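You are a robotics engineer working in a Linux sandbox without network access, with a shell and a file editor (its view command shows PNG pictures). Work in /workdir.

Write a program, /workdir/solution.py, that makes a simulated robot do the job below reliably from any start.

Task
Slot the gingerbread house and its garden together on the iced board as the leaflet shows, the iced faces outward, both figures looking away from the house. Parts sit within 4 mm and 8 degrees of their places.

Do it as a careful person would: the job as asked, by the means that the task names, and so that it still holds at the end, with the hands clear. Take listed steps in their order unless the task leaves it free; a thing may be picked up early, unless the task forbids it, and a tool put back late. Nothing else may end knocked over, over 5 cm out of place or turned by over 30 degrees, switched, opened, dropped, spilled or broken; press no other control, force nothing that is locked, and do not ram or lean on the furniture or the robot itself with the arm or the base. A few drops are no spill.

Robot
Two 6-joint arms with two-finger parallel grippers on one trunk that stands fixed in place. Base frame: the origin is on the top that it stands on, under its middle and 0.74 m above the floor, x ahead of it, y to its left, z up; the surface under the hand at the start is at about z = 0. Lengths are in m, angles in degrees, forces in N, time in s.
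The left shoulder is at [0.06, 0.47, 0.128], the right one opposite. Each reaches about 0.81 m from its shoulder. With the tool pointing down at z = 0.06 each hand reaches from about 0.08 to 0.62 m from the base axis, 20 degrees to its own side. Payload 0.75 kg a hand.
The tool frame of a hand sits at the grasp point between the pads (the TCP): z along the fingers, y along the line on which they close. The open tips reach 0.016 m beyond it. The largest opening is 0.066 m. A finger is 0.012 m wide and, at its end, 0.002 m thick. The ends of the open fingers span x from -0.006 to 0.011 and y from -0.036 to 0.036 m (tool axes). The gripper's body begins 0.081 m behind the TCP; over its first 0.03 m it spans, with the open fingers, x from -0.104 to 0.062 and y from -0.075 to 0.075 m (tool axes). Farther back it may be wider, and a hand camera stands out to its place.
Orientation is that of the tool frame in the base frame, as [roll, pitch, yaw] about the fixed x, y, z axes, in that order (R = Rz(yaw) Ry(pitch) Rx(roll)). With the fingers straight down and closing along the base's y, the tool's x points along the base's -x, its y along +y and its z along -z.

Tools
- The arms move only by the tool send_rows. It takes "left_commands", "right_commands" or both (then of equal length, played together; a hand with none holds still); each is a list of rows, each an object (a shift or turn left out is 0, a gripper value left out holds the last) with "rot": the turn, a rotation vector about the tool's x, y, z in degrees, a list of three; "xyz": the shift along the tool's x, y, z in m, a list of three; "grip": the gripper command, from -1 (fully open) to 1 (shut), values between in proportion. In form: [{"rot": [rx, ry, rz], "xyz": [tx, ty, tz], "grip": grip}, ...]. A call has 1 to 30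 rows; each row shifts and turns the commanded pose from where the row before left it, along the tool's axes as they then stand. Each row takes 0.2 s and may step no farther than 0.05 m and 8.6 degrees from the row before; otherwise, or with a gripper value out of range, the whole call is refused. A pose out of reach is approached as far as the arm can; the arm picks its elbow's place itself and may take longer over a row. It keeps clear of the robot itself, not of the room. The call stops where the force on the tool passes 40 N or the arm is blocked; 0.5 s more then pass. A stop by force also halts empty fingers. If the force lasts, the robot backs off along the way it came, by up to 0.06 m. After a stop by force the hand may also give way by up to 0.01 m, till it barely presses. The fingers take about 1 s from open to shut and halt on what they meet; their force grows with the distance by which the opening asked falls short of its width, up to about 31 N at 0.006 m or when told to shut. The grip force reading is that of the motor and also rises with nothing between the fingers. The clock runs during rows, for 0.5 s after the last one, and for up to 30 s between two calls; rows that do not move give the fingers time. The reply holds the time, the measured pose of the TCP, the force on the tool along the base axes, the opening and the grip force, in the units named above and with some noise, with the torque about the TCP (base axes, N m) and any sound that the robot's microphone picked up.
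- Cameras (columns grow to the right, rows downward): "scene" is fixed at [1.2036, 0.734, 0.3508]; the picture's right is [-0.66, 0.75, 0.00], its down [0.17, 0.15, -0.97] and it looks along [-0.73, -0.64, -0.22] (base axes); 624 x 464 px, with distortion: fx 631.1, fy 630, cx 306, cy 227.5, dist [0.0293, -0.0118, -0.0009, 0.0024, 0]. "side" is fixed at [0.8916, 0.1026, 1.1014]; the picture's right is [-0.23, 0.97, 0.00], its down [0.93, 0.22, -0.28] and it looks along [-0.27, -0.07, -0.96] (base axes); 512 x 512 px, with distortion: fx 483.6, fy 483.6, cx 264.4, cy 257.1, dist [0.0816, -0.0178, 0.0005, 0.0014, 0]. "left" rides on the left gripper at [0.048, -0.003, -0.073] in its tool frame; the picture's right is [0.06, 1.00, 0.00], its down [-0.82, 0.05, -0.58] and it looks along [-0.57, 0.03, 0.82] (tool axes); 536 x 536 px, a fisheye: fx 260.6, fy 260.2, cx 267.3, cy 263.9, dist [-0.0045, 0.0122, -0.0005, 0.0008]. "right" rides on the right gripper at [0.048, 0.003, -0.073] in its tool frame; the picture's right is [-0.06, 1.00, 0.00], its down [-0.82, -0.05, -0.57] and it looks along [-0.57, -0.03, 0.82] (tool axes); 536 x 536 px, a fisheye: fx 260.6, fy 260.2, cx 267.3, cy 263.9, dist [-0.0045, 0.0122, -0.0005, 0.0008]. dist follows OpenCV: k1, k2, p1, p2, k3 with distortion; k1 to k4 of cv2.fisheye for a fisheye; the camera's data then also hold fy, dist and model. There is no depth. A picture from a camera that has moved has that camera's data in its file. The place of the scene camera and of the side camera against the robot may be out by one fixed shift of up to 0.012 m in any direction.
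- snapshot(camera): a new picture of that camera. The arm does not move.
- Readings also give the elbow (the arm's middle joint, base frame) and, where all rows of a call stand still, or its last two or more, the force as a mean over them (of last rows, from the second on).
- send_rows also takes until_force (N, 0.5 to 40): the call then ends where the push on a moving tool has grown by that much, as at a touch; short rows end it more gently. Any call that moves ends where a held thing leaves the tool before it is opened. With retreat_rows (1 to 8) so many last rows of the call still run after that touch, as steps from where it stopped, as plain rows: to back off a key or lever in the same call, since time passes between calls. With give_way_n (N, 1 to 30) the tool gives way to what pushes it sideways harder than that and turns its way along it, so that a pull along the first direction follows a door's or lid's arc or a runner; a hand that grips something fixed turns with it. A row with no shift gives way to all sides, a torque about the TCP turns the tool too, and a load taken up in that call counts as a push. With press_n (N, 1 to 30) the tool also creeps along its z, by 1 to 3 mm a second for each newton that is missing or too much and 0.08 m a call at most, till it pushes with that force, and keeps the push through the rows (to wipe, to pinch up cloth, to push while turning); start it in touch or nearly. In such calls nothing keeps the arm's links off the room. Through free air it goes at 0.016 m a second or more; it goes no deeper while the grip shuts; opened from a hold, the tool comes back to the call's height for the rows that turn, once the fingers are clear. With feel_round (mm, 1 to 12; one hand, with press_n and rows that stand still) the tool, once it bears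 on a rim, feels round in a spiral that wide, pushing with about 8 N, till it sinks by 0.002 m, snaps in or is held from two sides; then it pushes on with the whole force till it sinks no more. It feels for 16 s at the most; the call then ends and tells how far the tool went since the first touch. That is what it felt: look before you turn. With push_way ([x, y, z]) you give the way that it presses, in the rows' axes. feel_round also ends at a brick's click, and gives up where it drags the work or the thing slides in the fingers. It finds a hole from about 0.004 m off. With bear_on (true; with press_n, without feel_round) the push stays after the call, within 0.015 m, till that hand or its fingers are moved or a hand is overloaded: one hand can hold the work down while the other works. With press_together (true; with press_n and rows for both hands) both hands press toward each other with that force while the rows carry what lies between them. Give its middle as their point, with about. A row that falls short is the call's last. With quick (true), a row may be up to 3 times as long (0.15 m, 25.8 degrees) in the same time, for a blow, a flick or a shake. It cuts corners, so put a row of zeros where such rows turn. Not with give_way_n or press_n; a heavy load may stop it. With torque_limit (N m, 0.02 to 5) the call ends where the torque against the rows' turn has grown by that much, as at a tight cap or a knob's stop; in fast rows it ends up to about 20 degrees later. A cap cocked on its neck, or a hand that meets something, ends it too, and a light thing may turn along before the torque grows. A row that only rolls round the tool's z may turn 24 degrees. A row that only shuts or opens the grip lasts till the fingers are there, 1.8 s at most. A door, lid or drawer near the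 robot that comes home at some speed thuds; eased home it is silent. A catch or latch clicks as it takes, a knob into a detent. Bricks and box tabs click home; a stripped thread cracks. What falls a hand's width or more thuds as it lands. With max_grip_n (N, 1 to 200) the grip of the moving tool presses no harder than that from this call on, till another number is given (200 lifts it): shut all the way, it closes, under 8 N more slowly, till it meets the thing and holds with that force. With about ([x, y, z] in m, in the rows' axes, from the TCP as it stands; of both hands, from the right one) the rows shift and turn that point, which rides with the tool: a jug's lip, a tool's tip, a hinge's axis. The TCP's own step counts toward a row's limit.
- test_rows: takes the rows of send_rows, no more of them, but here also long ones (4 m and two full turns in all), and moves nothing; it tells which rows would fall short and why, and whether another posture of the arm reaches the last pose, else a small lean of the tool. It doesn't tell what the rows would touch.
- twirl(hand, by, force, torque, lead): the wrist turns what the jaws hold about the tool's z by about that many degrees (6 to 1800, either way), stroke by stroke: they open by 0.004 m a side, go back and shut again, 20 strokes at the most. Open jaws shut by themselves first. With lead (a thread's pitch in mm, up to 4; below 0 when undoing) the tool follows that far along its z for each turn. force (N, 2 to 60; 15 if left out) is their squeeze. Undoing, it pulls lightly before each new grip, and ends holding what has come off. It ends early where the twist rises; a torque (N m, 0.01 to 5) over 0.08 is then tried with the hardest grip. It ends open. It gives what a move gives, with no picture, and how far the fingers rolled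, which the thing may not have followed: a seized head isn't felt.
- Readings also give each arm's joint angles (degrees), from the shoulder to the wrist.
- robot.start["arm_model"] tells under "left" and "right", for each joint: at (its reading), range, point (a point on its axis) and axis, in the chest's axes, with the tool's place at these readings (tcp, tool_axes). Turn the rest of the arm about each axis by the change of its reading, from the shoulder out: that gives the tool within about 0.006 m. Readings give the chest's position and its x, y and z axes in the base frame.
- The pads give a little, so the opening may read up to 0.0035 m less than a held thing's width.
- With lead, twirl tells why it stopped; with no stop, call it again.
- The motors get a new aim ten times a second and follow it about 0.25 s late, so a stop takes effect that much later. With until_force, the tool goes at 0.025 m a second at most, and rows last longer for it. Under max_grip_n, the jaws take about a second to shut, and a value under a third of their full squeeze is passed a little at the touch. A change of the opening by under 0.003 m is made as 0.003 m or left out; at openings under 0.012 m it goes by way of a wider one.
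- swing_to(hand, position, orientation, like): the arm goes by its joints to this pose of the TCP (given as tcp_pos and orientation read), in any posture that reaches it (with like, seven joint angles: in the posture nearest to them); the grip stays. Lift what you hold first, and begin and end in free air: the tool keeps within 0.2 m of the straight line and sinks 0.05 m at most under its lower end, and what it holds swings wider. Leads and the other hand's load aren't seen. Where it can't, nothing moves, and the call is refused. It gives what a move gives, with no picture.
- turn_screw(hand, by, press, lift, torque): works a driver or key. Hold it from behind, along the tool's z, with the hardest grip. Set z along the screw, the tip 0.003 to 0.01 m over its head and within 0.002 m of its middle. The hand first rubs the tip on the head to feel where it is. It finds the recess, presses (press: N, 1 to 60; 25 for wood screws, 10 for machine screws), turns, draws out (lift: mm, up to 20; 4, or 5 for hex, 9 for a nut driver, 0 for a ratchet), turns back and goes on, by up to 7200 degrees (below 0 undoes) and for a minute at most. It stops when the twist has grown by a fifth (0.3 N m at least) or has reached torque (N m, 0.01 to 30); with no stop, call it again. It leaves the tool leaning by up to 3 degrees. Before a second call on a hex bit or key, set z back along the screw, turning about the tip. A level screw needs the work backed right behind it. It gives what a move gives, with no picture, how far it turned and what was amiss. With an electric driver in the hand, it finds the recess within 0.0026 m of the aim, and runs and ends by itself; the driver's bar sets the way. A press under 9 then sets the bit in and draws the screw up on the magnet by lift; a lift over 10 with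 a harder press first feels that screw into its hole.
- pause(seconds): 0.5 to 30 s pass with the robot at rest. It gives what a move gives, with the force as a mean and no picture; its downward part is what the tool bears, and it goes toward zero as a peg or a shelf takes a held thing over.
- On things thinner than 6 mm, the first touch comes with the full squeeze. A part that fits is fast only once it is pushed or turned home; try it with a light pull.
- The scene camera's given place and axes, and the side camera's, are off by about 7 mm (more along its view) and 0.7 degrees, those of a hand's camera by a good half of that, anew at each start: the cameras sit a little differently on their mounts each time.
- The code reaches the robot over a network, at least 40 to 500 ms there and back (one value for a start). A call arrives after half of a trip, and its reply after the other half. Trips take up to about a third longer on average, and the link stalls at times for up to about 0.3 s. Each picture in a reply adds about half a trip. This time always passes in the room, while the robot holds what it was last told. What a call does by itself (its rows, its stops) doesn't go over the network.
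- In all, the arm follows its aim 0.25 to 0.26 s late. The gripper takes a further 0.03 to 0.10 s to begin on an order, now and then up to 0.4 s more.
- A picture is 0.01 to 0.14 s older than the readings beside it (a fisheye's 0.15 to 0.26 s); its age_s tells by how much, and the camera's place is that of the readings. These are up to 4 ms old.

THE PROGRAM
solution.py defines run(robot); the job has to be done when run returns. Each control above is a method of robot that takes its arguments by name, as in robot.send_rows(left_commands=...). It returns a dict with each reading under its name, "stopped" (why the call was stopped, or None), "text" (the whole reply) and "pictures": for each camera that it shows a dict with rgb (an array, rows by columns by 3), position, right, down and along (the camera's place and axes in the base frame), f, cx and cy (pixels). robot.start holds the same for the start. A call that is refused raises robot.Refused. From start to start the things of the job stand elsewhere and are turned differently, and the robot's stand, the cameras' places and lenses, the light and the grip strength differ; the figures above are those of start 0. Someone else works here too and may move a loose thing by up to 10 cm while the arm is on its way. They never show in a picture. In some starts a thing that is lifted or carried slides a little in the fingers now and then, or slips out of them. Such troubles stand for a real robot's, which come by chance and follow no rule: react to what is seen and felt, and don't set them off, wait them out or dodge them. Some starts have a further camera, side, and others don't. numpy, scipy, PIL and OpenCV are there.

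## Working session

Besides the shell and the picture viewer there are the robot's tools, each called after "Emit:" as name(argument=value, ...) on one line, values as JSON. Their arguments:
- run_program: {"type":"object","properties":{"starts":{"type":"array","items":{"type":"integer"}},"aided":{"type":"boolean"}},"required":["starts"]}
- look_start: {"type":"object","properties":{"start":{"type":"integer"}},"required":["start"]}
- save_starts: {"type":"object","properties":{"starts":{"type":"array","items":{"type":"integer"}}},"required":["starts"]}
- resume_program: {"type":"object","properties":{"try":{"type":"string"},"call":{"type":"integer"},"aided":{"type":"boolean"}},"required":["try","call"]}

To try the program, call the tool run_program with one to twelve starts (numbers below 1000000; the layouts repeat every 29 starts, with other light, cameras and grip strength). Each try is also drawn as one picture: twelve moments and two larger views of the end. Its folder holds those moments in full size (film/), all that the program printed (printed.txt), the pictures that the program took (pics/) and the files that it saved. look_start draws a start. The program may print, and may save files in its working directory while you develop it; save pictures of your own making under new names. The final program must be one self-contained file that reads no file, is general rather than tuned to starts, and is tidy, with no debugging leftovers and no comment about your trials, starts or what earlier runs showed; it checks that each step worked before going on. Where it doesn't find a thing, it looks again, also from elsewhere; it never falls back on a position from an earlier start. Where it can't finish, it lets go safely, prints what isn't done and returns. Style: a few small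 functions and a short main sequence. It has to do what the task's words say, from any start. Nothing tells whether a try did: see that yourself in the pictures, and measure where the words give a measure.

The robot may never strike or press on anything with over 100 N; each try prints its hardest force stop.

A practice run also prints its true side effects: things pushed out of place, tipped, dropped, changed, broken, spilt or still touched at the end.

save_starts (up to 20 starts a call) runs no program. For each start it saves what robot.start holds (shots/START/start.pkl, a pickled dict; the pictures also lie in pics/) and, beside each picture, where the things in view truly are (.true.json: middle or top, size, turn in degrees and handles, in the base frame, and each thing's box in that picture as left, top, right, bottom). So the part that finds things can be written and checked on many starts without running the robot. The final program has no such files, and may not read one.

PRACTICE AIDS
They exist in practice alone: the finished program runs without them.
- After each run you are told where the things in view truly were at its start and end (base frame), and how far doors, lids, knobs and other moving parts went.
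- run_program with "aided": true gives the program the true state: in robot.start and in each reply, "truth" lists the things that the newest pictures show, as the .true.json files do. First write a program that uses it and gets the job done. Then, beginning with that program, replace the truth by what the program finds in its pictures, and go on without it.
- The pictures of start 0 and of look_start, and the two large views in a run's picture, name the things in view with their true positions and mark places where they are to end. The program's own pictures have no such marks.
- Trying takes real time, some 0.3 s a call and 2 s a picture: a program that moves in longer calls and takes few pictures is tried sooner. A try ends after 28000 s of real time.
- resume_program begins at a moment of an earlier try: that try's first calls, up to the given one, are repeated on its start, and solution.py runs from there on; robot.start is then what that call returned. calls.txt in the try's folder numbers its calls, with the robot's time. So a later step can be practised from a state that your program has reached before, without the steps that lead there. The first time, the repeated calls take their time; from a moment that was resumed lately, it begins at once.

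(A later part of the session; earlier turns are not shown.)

```bash
cd /workdir && ls -la
```

```text
total 60
drwxr-xr-x  8 agent agent 4096 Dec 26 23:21 .
drwxr-xr-x 22 root  root  4096 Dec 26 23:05 ..
drwxr-xr-x  2 agent agent 4096 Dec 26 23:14 __pycache__
-rw-r--r--  1 agent agent 2518 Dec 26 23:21 cal0.py
-rw-r--r--  1 agent agent 6800 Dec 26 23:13 dev.py
-rw-r--r--  1 agent agent 2248 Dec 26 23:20 ef.py
drwxr-xr-x  2 agent agent 4096 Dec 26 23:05 pics
drwxr-xr-x  8 agent agent 4096 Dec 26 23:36 runs
drwxr-xr-x 31 agent agent 4096 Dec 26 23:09 shots
-rw-r--r--  1 agent agent 2282 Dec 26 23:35 solution.py
drwxr-xr-x  3 agent agent 4096 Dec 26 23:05 start0
drwxr-xr-x  2 agent agent 4096 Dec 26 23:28 w
```

```bash
cd /workdir && cat dev.py && cat ef.py && cat cal0.py
```

```text
"""development helpers"""
import numpy as np, json, pickle, cv2, time, os
from scipy.spatial.transform import Rotation as Rot
np.set_printoptions(precision=4,suppress=True,linewidth=170)
D=np.pi/180
def Rx(a): c,s=np.cos(a),np.sin(a); return np.array([[1,0,0],[0,c,-s],[0,s,c]])
def Ry(a): c,s=np.cos(a),np.sin(a); return np.array([[c,0,s],[0,1,0],[-s,0,c]])
def Rz(a): c,s=np.cos(a),np.sin(a); return np.array([[c,-s,0],[s,c,0],[0,0,1]])
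def TT(R=np.eye(3),p=(0,0,0)):
    T=np.eye(4);T[:3,:3]=R;T[:3,3]=p;return T
def inv(T): return TT(T[:3,:3].T,-T[:3,:3].T@T[:3,3])
def unit(v): v=np.asarray(v,float); return v/np.linalg.norm(v)
def rv(R): return Rot.from_matrix(R).as_rotvec()
def Rv(v): return Rot.from_rotvec(v).as_matrix()
SH={'left':np.array([0.06,0.47,0.128]),'right':np.array([0.06,-0.47,0.128])}
SG={'left':np.array([-1,1,1,-1,1,-1]),'right':np.ones(6)}
LO=np.array([-175,-104,2,-175,-105,-175])*D; HI=np.array([175,70,178,175,126,175])*D
def fk(h,q,full=False):
    R0=Rz(q[0]);R1=R0@Ry(q[1]);e=SH[h]+R1@[0.05955,0,0.3];R2=R1@Ry(q[2]);w=e+R2[:,2]*0.3
    R3=R2@Rz(q[3]);R4=R3@Ry(q[4]);R5=R4@Rz(q[5]);T=TT(R5,w+R5[:,2]*0.1998)
    if not full: return T
    ax=np.array([[0,0,1],R0[:,1],R1[:,1],R2[:,2],R3[:,1],R4[:,2]]);pt=np.array([SH[h],SH[h],e,w,w,w])
    return T,ax,pt
def jac(h,q):
    T,ax,pt=fk(h,q,True); return np.vstack([np.cross(ax,T[:3,3]-pt).T,ax.T])
def wrap(a): return (a+np.pi)%(2*np.pi)-np.pi
def iks(h,T):
    w=T[:3,3]-T[:3,2]*0.1998-SH[h];q0=np.arctan2(w[1],w[0]);r=np.hypot(w[0],w[1]);L=np.hypot(0.05955,0.3);a0=np.arctan2(0.05955,0.3)
    c=(r*r+w[2]**2-L*L-0.09)/(2*L*0.3)
    if abs(c)>1: return []
    b=np.arccos(c);q1=np.arctan2(r,w[2])-np.arctan2(0.3*np.sin(b),L+0.3*c)-a0;q2=b+a0
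    M=(Rz(q0)@Ry(q1+q2)).T@T[:3,:3];out=[]
    for s in (1,-1):
        q4=s*np.arccos(np.clip(M[2,2],-1,1));q3=np.arctan2(s*M[1,2],s*M[0,2]);q5=np.arctan2(s*M[2,1],-s*M[2,0])
        q=np.array([q0,q1,q2,q3,q4,q5])
        if (q>LO).all() and (q<HI).all(): out.append(q)
    return out
def ik(h,T,near):
    s=iks(h,T)
    return min(s,key=lambda q:np.abs(q-near).sum()) if s else None
def rpose(r,h): return TT(Rot.from_euler('xyz',r[h+'_orientation'],degrees=True).as_matrix(),r[h+'_tcp_pos'])
def rq(r,h): return np.delete(np.array(r[h+'_joint angles'],float),2)*D*SG[h]
def campose(p):
    R=np.array([p['right'],p['down'],p['along']],float).T;u,_,v=np.linalg.svd(R);return TT(u@v,p['position'])
def _cm(s):
    R=np.array([[0.0598*s,0.9982,0],[-0.8163,0.049*s,-0.5755],[-0.5745,0.0344*s,0.8178]]).T;u,_,v=np.linalg.svd(R);return TT(u@v,[0.0478,-0.003*s,-0.0726])
CAM={'left':_cm(1),'right':_cm(-1)}
def proj(p,X):
    "camera-frame points -> pixels"
    X=np.asarray(X,float);k=p['dist']
    if p['model']=='fisheye':
        r=np.hypot(X[...,0],X[...,1])+1e-12;t=np.arctan2(r,X[...,2]);t2=t*t
        s=t*(1+t2*(k[0]+t2*(k[1]+t2*(k[2]+t2*k[3]))))/r;x=X[...,0]*s;y=X[...,1]*s
    else:
        a=X[...,0]/X[...,2];b=X[...,1]/X[...,2];r2=a*a+b*b;s=1+r2*(k[0]+r2*(k[1]+r2*k[4]))
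        x=a*s+2*k[2]*a*b+k[3]*(r2+2*a*a);y=b*s+k[2]*(r2+2*b*b)+2*k[3]*a*b
    return np.stack([p['f']*x+p['cx'],p['fy']*y+p['cy']],-1)
def rays(p,uv):
    uv=np.asarray(uv,float);x=(uv[...,0]-p['cx'])/p['f'];y=(uv[...,1]-p['cy'])/p['fy'];k=p['dist']
    if p['model']=='fisheye':
        d=np.hypot(x,y)+1e-12;t=d.copy()
        for _ in range(8): t2=t*t;t=d/(1+t2*(k[0]+t2*(k[1]+t2*(k[2]+t2*k[3]))))
        return np.stack([np.sin(t)*x/d,np.sin(t)*y/d,np.cos(t)],-1)
    a,b=x.copy(),y.copy()
    for _ in range(8):
        r2=a*a+b*b;s=1+r2*(k[0]+r2*(k[1]+r2*k[4]));a,b=(x-2*k[2]*a*b-k[3]*(r2+2*a*a))/s,(y-k[2]*(r2+2*b*b)-2*k[3]*a*b)/s
    v=np.stack([a,b,np.ones_like(a)],-1);return v/np.linalg.norm(v,axis=-1,keepdims=True)
def ap(T,X): return np.asarray(X,float)@T[:3,:3].T+T[:3,3]
def loadpic(f):
    p=json.load(open(f.replace('.png','.json')));p['rgb']=cv2.imread(f)[:,:,::-1].copy();return p
def save(f,rgb): cv2.imwrite(f,np.ascontiguousarray(rgb[:,:,::-1]) if rgb.ndim==3 else rgb)
def rectify(p,Tco,u0,u1,v0,v1,res,ax=(0,2),off=0.):
    "orthographic picture of a plane of object frame; Tco = camera<-object; top row is v1"
    u,v=np.meshgrid(np.arange(u0,u1,res),np.arange(v1,v0,-res));X=np.full(u.shape+(3,),off);X[...,ax[0]]=u;X[...,ax[1]]=v
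    uv=proj(p,ap(Tco,X)).astype(np.float32);return cv2.remap(p['rgb'],uv[...,0],uv[...,1],cv2.INTER_CUBIC)
def mosaic(ims,n):
    H=max(i.shape[0] for i in ims);W=max(i.shape[1] for i in ims)
    ims=[np.pad(i,((0,H-i.shape[0]),(0,W-i.shape[1]),(0,0))) for i in ims]
    while len(ims)%n: ims.append(ims[0]*0)
    return np.vstack([np.hstack(ims[i:i+n]) for i in range(0,len(ims),n)])
def tool(p,z,y):
    z=unit(z);y=unit(np.asarray(y,float)-z*np.dot(y,z));return TT(np.array([np.cross(y,z),y,z]).T,p)
class Arm:
    def __init__(s,robot,h,log):
        s.robot=robot;s.h=h;s.r=robot.start;s.cmd=rpose(s.r,h);s.q=rq(s.r,h);s.log=log
    def send(s,poses,grip=None,**kw):
        rows=[];A=s.cmd
        for B in poses:
            d=inv(A)@B;rows.append({'xyz':d[:3,3].tolist(),'rot':(rv(d[:3,:3])/D).tolist()});A=B
        if grip is not None: rows[0]['grip']=float(grip)
        for i in range(0,len(rows),30):
            s.r=s.robot.send_rows(**{s.h+'_commands':rows[i:i+30]},**kw)
            s.cmd=poses[min(i+29,len(rows)-1)];s.q=rq(s.r,s.h)
            s.log.append(('move',s.h,s.cmd.copy(),{k:v for k,v in s.r.items() if k!='pictures'},kw))
            if s.r['stopped']: print('STOPPED',s.r['stopped']);s.cmd=rpose(s.r,s.h);break
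        return s.r
    def line(s,B,step=0.03,ang=8,hold=0,**kw):
        A=s.cmd;w=rv(A[:3,:3].T@B[:3,:3]);d=B[:3,3]-A[:3,3]
        n=int(max(1,np.ceil(np.linalg.norm(d)/step),np.ceil(np.linalg.norm(w)/D/ang)))
        return s.send([TT(A[:3,:3]@Rv(w*t),A[:3,3]+d*t) for t in np.arange(1,n+1)/n]+[B]*hold,**kw)
    def joint(s,B,hold=0,**kw):
        q0=ik(s.h,s.cmd,s.q);q0=s.q if q0 is None else q0
        q1=B if B.ndim==1 else ik(s.h,B,q0)
        if q1 is None: print('unreachable');return None
        n=1
        while True:
            P=[fk(s.h,q0+(q1-q0)*t) for t in np.arange(1,n+1)/n]
            if np.abs(q1-q0).max()/n<10*D and all(np.linalg.norm(a[:3,3]-b[:3,3])<0.04 and np.linalg.norm(rv(a[:3,:3].T@b[:3,:3]))<8*D for a,b in zip([s.cmd]+P,P)): break
            n+=1
        return s.send(P+[P[-1]]*hold,**kw)
    def grip(s,g,**kw): return s.send([s.cmd],grip=g,**kw)
    def snap(s,tag=''):
        r=s.robot.snapshot(camera=s.h);p=r['pictures'][s.h];s.log.append(('pic',s.h,p,tag,r.get('truth')));return p
    def show(s,tag=''):
        r=s.r;h=s.h;T=rpose(r,h);print(tag,'t',r['time_s'],'pos',T[:3,3],'err mm',np.round((T[:3,3]-s.cmd[:3,3])*1e3,1),np.round(rv(T[:3,:3]@s.cmd[:3,:3].T)/D,1),'F',r[h+'_contact_force'],'w',r[h+'_width'],r[h+'_finger_force'],r['stopped'])
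from dev import *
from scipy.ndimage import map_coordinates, gaussian_filter1d
def poly_samples(P,step,trim=0.0,closed=True):
    P=np.asarray(P,float);X=[];Tn=[];I=[]
    for i,(a,b) in enumerate(zip(P,np.roll(P,-1,0))):
        if not closed and i==len(P)-1: break
        L=np.linalg.norm(b-a)
        if L<=2*trim: continue
        n=max(1,int((L-2*trim)/step));t=(trim+(np.arange(n)+.5)/n*(L-2*trim))/L
        X.append(a+t[:,None]*(b-a));Tn.append(np.tile((b-a)/L,(n,1)));I+= [i]*n
    return np.vstack(X),np.vstack(Tn),np.array(I)
def se3(d): return TT(Rv(d[3:]),d[:3])
def lin(p): 
    if 'lin' not in p: p['lin']=p['rgb'].astype(np.float32)
    return p['lin']
def profiles(img,uv,nn,R,ds=0.5):
    s=np.arange(-R,R+1e-6,ds);P=(uv[:,None,:]+s[None,:,None]*nn[:,None,:]).astype(np.float32)
    return s,cv2.remap(img,P[...,0],P[...,1],cv2.INTER_CUBIC,borderMode=cv2.BORDER_REPLICATE)
def edge_meas(p,img,T,X,Tn,N,R,thr):
    "N = outward normal in the object frame; img scalar, brighter inside"
    Xc=ap(T,X);uv=proj(p,Xc);t=proj(p,ap(T,X+Tn*1e-4))-uv;t/=np.linalg.norm(t,axis=1)[:,None]
    nn=np.c_[t[:,1],-t[:,0]];nn*=np.sign(np.sum(nn*(proj(p,ap(T,X+N*1e-4))-uv),1))[:,None]
    s,pr=profiles(img,uv,nn,R+2);g=-gaussian_filter1d(pr,1.5,axis=1,order=1)*2
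    g[:,:4]=0;g[:,-4:]=0
    k=np.argmax(g,1);k=np.clip(k,1,len(s)-2);i=np.arange(len(k));a,b,c=g[i,k-1],g[i,k],g[i,k+1]
    off=s[k]+0.5*0.5*(a-c)/np.minimum(a-2*b+c,-1e-6)
    ok=(b>thr)&(k>4)&(k<len(s)-5)&(np.hypot(uv[:,0]-p['cx'],uv[:,1]-p['cy'])<285)&(uv>3).all(1)&(uv<532).all(1)
    return uv+nn*off[:,None],nn,ok,off
def fit(p,img,T,X,Tn,N,Rs=(25,15,8,4,3),thr=6):
    for R in Rs:
        m,nn,ok,_=edge_meas(p,img,T,X,Tn,N,R,thr)
        for it in range(6):
            f=lambda T:np.sum((proj(p,ap(T,X[ok]))-m[ok])*nn[ok],1)
            r=f(T);J=np.array([(f(T@se3(e*1e-6))-r)/1e-6 for e in np.eye(6)]).T
            sc=max(0.3,1.5*np.median(np.abs(r)));w=1/(1+(r/sc)**2)**2 if it>1 else 1/(1+(r/sc)**2)
            H=J.T@(J*w[:,None])+np.diag([1e3]*3+[30]*3);T=T@se3(-np.linalg.solve(H,J.T@(w*r)))
    r=f(T);return T,np.median(np.abs(r)),(np.abs(r)<0.7).sum(),H
def rect(cx,cy,a,b,z=0): return [[cx-a/2,cy-b/2,z],[cx+a/2,cy-b/2,z],[cx+a/2,cy+b/2,z],[cx-a/2,cy+b/2,z]]
from ef import *
from scipy.optimize import least_squares
log=pickle.load(open('runs/005_start0/log.pkl','rb'))
P=[];last={}
for e in log:
    if e[0]=='move': last[e[1]]=e
    else: P.append(e+(last[e[1]],))
out=pickle.load(open('w/b0.pkl','rb'))
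S=[(108,60,25,7),(-108,60,25,7),(42,30,7,41),(-42,30,7,41),(0,-12,17,7),(36,-62,17,7),(-36,-62,17,7),(95,-90,31,7),(-95,-90,31,7)]
for s in S:
    X,Tn,I=poly_samples(rect(*np.array(s)*1e-3),0.001,0.002);N=np.c_[Tn[:,1],-Tn[:,0],0*Tn[:,0]];res=[[],[],[],[]]
    for i,T in out.items():
        p=P[i][2];img=-lin(p)[:,:,1]
        m,nn,ok,off=edge_meas(p,img,T,X,Tn,N,2.5,20)
        sc=np.sum((proj(p,ap(T,X+N*1e-3))-proj(p,ap(T,X)))*nn,1)
        for k in range(4): res[k]+=list((off/sc)[ok&(I==k)&(sc>1.2)])
    print(s,[round(np.median(r),2) if r else None for r in res])
for h in ('right','left'):
    I=[i for i in out if P[i][1]==h]
    # read camera -> nominal mount
    Ms=[inv(rpose(P[i][5][3],h))@campose(P[i][2]) for i in I];print(np.mean([M[:3,3] for M in Ms],0),np.std([M[:3,3] for M in Ms],0))
    M=TT(Rot.from_matrix([M[:3,:3] for M in Ms]).mean().as_matrix(),np.mean([M[:3,3] for M in Ms],0))
    Q=[ik(h,campose(P[i][2])@inv(M),rq(P[i][5][3],h)) for i in I]
    def grav(q):
        T,ax,pt=fk(h,q,True);ms=[(1.0,(pt[1]+pt[2])/2,1),(0.9,(pt[2]+pt[3])/2,2),(0.9,ap(T,[-0.02,0,-0.1]),5)]
        return np.array([sum(m*9.81*np.cross(c-pt[j],[0,0,-1])@ax[j] for m,c,k in ms if k>=j) for j in range(6)])
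    G=np.array([grav(q) for q in Q])
    Sg=np.array([ik(h,P[i][5][2],q)-q for i,q in zip(I,Q)])
    def res(x,mode):
        Tb=TT(Rz(-92*D+x[0]),[0.527+x[1],-0.053+x[2],0.018]);r=[]
        for i,q,g,s in zip(I,Q,G,Sg):
            dq=x[3:9]+(mode>0)*x[15:21]*g+(mode>1)*x[21:27]*np.tanh(g/0.05)+(mode>2)*x[27:33]*np.tanh(s/0.002)
            C=fk(h,q+dq)@M@se3(x[9:15]);E=inv(C)@Tb@inv(out[i]);r+=[*E[:3,3]*1e3,*rv(E[:3,:3])/D*4]
        return np.r_[r,x[:3]/[0.01,.0005,.0005],x[3:9]/0.05,x[9:12]/0.004,x[12:15]/0.01,x[15:21]/0.05,x[21:33]/0.02]
    for mode in range(4):
        s=least_squares(res,np.zeros(33),args=(mode,),x_scale=0.01);r=s.fun[:len(I)*6].reshape(-1,6)
        print(h,mode,'rms mm',r[:,:3].std(0),'deg',r[:,3:].std(0)/4);x=s.x
        print('  off',x[3:9]/D,'cam',x[9:12]*1e3,x[12:15]/D,'\n  comp',x[15:21]/D,'bl',x[21:27]/D,'dir',x[27:33]/D)
    print('cmd-read deg\n',np.round(Sg/D,2)[:12])
    s=least_squares(res,np.zeros(33),args=(0,),x_scale=0.01);pickle.dump((s.x[3:9],M,M@se3(s.x[9:15])),open(f'w/cal0_{h}.pkl','wb'))
```

```bash
cd /workdir && cat solution.py; ls w runs runs/008_start0; ls shots/0 shots/0/pics; cat shots/0/pics/*side.true.json | head -60
```

```text
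import sys; sys.path.insert(0,'/workdir')
from dev import *
CAL={h:pickle.load(open(f'/workdir/w/cal0_{h}.pkl','rb')) for h in SH}
def true(a): return fk(a.h,ik(a.h,rpose(a.r,a.h),a.q)+CAL[a.h][0])
def qof(a,T,near=None):
    q=ik(a.h,T,a.q if near is None else near); return None if q is None else q-CAL[a.h][0]
def settle(a,q,n=6,tol=0.0006):
    T=fk(a.h,q)
    for i in range(n):
        M=rpose(a.r,a.h);e=T[:3,3]-M[:3,3];w=rv(T[:3,:3]@M[:3,:3].T)
        if np.linalg.norm(e)<tol: break
        a.line(TT(Rv(w*0.8)@a.cmd[:3,:3],a.cmd[:3,3]+e*0.9),hold=1)
def board(r): return [(t['centre'],t['yaw']) for t in r['truth'] if 'board' in t['name']]
def run(robot):
    log=[];L=Arm(robot,'left',log);R=Arm(robot,'right',log)
    L.line(TT(L.cmd[:3,:3],[0.33,0.4,0.25]))
    for a,q0 in ((R,[40,20,75,10,70,30]),(R,[45,42,45,-20,50,-30]),(L,[-30,25,70,20,60,10])):
        q=np.array(q0)*D;a.joint(q,hold=1);log.append(('mark',))
        for i in range(3): a.send([a.cmd])
        st=np.array([0.1,0.3,0.25,0.15,0.15,0.15])*D
        for sgn,n in ((-1,14),(1,16),(-1,4)):
            for i in range(n): q=q+sgn*st;a.send([fk(a.h,q)])
        q=q-np.array([3,5,4,5,5,5])*D;a.joint(q)
        for i in range(4): a.send([a.cmd])
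        q=q+np.array([3,5,4,5,5,5])*D;a.joint(q)
        for i in range(4): a.send([a.cmd])
        if a is R and q0[0]==45: a.joint(np.array([20,0,80,0,90,0])*D)
    L.joint(np.array([-10,0,80,0,90,0])*D);log.append(('mark',))
    a=R;Tb=TT(Rz(-92*D),[0.527,-0.053,0.018])
    G=Tb@tool([0.095,-0.1017,0.016+0.03],[0,0,-1],[0,1,0])
    if abs(qof(a,G)[5])>100*D: G=G@TT(Rz(np.pi))
    a.joint(qof(a,TT(p=[0,0,0.06])@G),grip=1-2*0.021/0.066);a.joint(qof(a,G),hold=1);settle(a,qof(a,G));a.snap()
    G=TT(p=[0,0,-0.036])@G;a.joint(qof(a,G),hold=2);settle(a,qof(a,G),3);a.show('in');a.snap();print((true(a)-G)[:3,3])
    a.grip(1);a.show('grip');a.snap()
    for i in range(4):
        a.line(TT(p=[-0.012,0.004,0])@a.cmd,step=0.004);a.show('pull');print(board(robot.snapshot(camera='side')))
    c=np.array([0.48,-0.04,0])
    for i in range(6):
        a.line(TT(p=c)@TT(Rz(-7*D))@TT(p=-c)@a.cmd,step=0.004);a.show('turn');print(board(robot.snapshot(camera='side')))
    a.grip(0.2);a.line(TT(p=[0,0,0.1])@a.cmd)
    pickle.dump(log,open('log.pkl','wb'))
runs:
003_start0
004_start0
005_start0
006_start0
007_start0
008_start0

runs/008_start0:
calls.txt
film
film.png
log.pkl
pics
printed.txt
solution.py

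w:
V.pkl
b0.pkl
cal0_left.pkl
cal0_right.pkl
left.png
m.png
m2.png
right.png
scene.png
side.png
shots/0:
pics
start.pkl

shots/0/pics:
000_left.json
000_left.png
000_left.true.json
000_right.json
000_right.png
000_right.true.json
000_scene.json
000_scene.png
000_scene.true.json
000_side.json
000_side.png
000_side.true.json
{"time_s": 0.0, "things": [{"name": "iced house board", "centre": [0.527, -0.053, 0.009], "size": [0.28, 0.22, 0.018], "yaw": -92.0, "tilt": 0, "foot_top_z": [0.0, 0.018], "box": [164, 168, 302, 283]}, {"name": "chocolate door", "centre": [0.609, -0.312, 0.035], "size": [0.024, 0.006, 0.05], "yaw": 76.0, "tilt": 0, "foot_top_z": [0.01, 0.06], "box": [108, 221, 122, 232]}, {"name": "door gable", "centre": [0.422, -0.379, 0.058], "size": [0.112, 0.006, 0.099], "yaw": 76.0, "tilt": 0, "foot_top_z": [0.008, 0.107], "box": [89, 130, 136, 164]}, {"name": "window gable", "centre": [0.369, -0.366, 0.058], "size": [0.112, 0.006, 0.099], "yaw": 76.0, "tilt": 0, "foot_top_z": [0.008, 0.107], "box": [102, 111, 147, 146]}, {"name": "gingerbread man", "centre": [0.654, 0.259, 0.04], "size": [0.036, 0.006, 0.061], "yaw": 95.0, "tilt": 0, "foot_top_z": [0.01, 0.071], "box": [346, 301, 364, 308]}, {"name": "sugar snowman", "centre": [0.648, 0.329, 0.038], "size": [0.03, 0.006, 0.055], "yaw": 95.0, "tilt": 0, "foot_top_z": [0.01, 0.065], "box": [378, 307, 392, 313]}, {"name": "gingerbread wall", "centre": [0.476, -0.393, 0.043], "size": [0.112, 0.006, 0.066], "yaw": 76.0, "tilt": 0, "foot_top_z": [0.01, 0.076], "box": [73, 149, 123, 181]}, {"name": "lower tree half", "centre": [0.503, -0.281, 0.042], "size": [0.052, 0.006, 0.064], "yaw": 76.0, "tilt": 0, "foot_top_z": [0.01, 0.074], "box": [133, 180, 154, 197]}, {"name": "upper tree half", "centre": [0.45, -0.268, 0.047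], "size": [0.052, 0.006, 0.078], "yaw": 76.0, "tilt": 0, "foot_top_z": [0.008, 0.086], "box": [146, 160, 165, 179]}, {"name": "gingerbread fence", "centre": [0.583, 0.273, 0.031], "size": [0.064, 0.006, 0.042], "yaw": 95.0, "tilt": 0, "foot_top_z": [0.01, 0.052], "box": [350, 272, 382, 282]}, {"name": "gingerbread wall", "centre": [0.529, -0.406, 0.043], "size": [0.112, 0.006, 0.066], "yaw": 76.0, "tilt": 0, "foot_top_z": [0.01, 0.076], "box": [60, 168, 110, 201]}, {"name": "lower tree half", "centre": [0.557, -0.294, 0.042], "size": [0.052, 0.006, 0.064], "yaw": 76.0, "tilt": 0, "foot_top_z": [0.01, 0.074], "box": [120, 199, 142, 216]}, {"name": "upper tree half", "centre": [0.396, -0.255, 0.047], "size": [0.052, 0.006, 0.078], "yaw": 76.0, "tilt": 0, "foot_top_z": [0.008, 0.086], "box": [158, 141, 177, 161]}, {"name": "gingerbread fence", "centre": [0.574, 0.372, 0.031], "size": [0.064, 0.006, 0.042], "yaw": 95.0, "tilt": 0, "foot_top_z": [0.01, 0.052], "box": [395, 278, 427, 288]}, {"name": "gingerbread roof", "centre": [0.507, 0.281, 0.05], "size": [0.124, 0.006, 0.084], "yaw": 95.0, "tilt": 0, "foot_top_z": [0.008, 0.092], "box": [347, 233, 410, 253]}, {"name": "red lollipop", "centre": [0.345, 0.314, 0.007], "size": [0.02, 0.02, 0.06], "yaw": 6.0, "tilt": 81, "foot_top_z": [-0.01, 0.023], "box": [387, 185, 412, 194]}]}
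```

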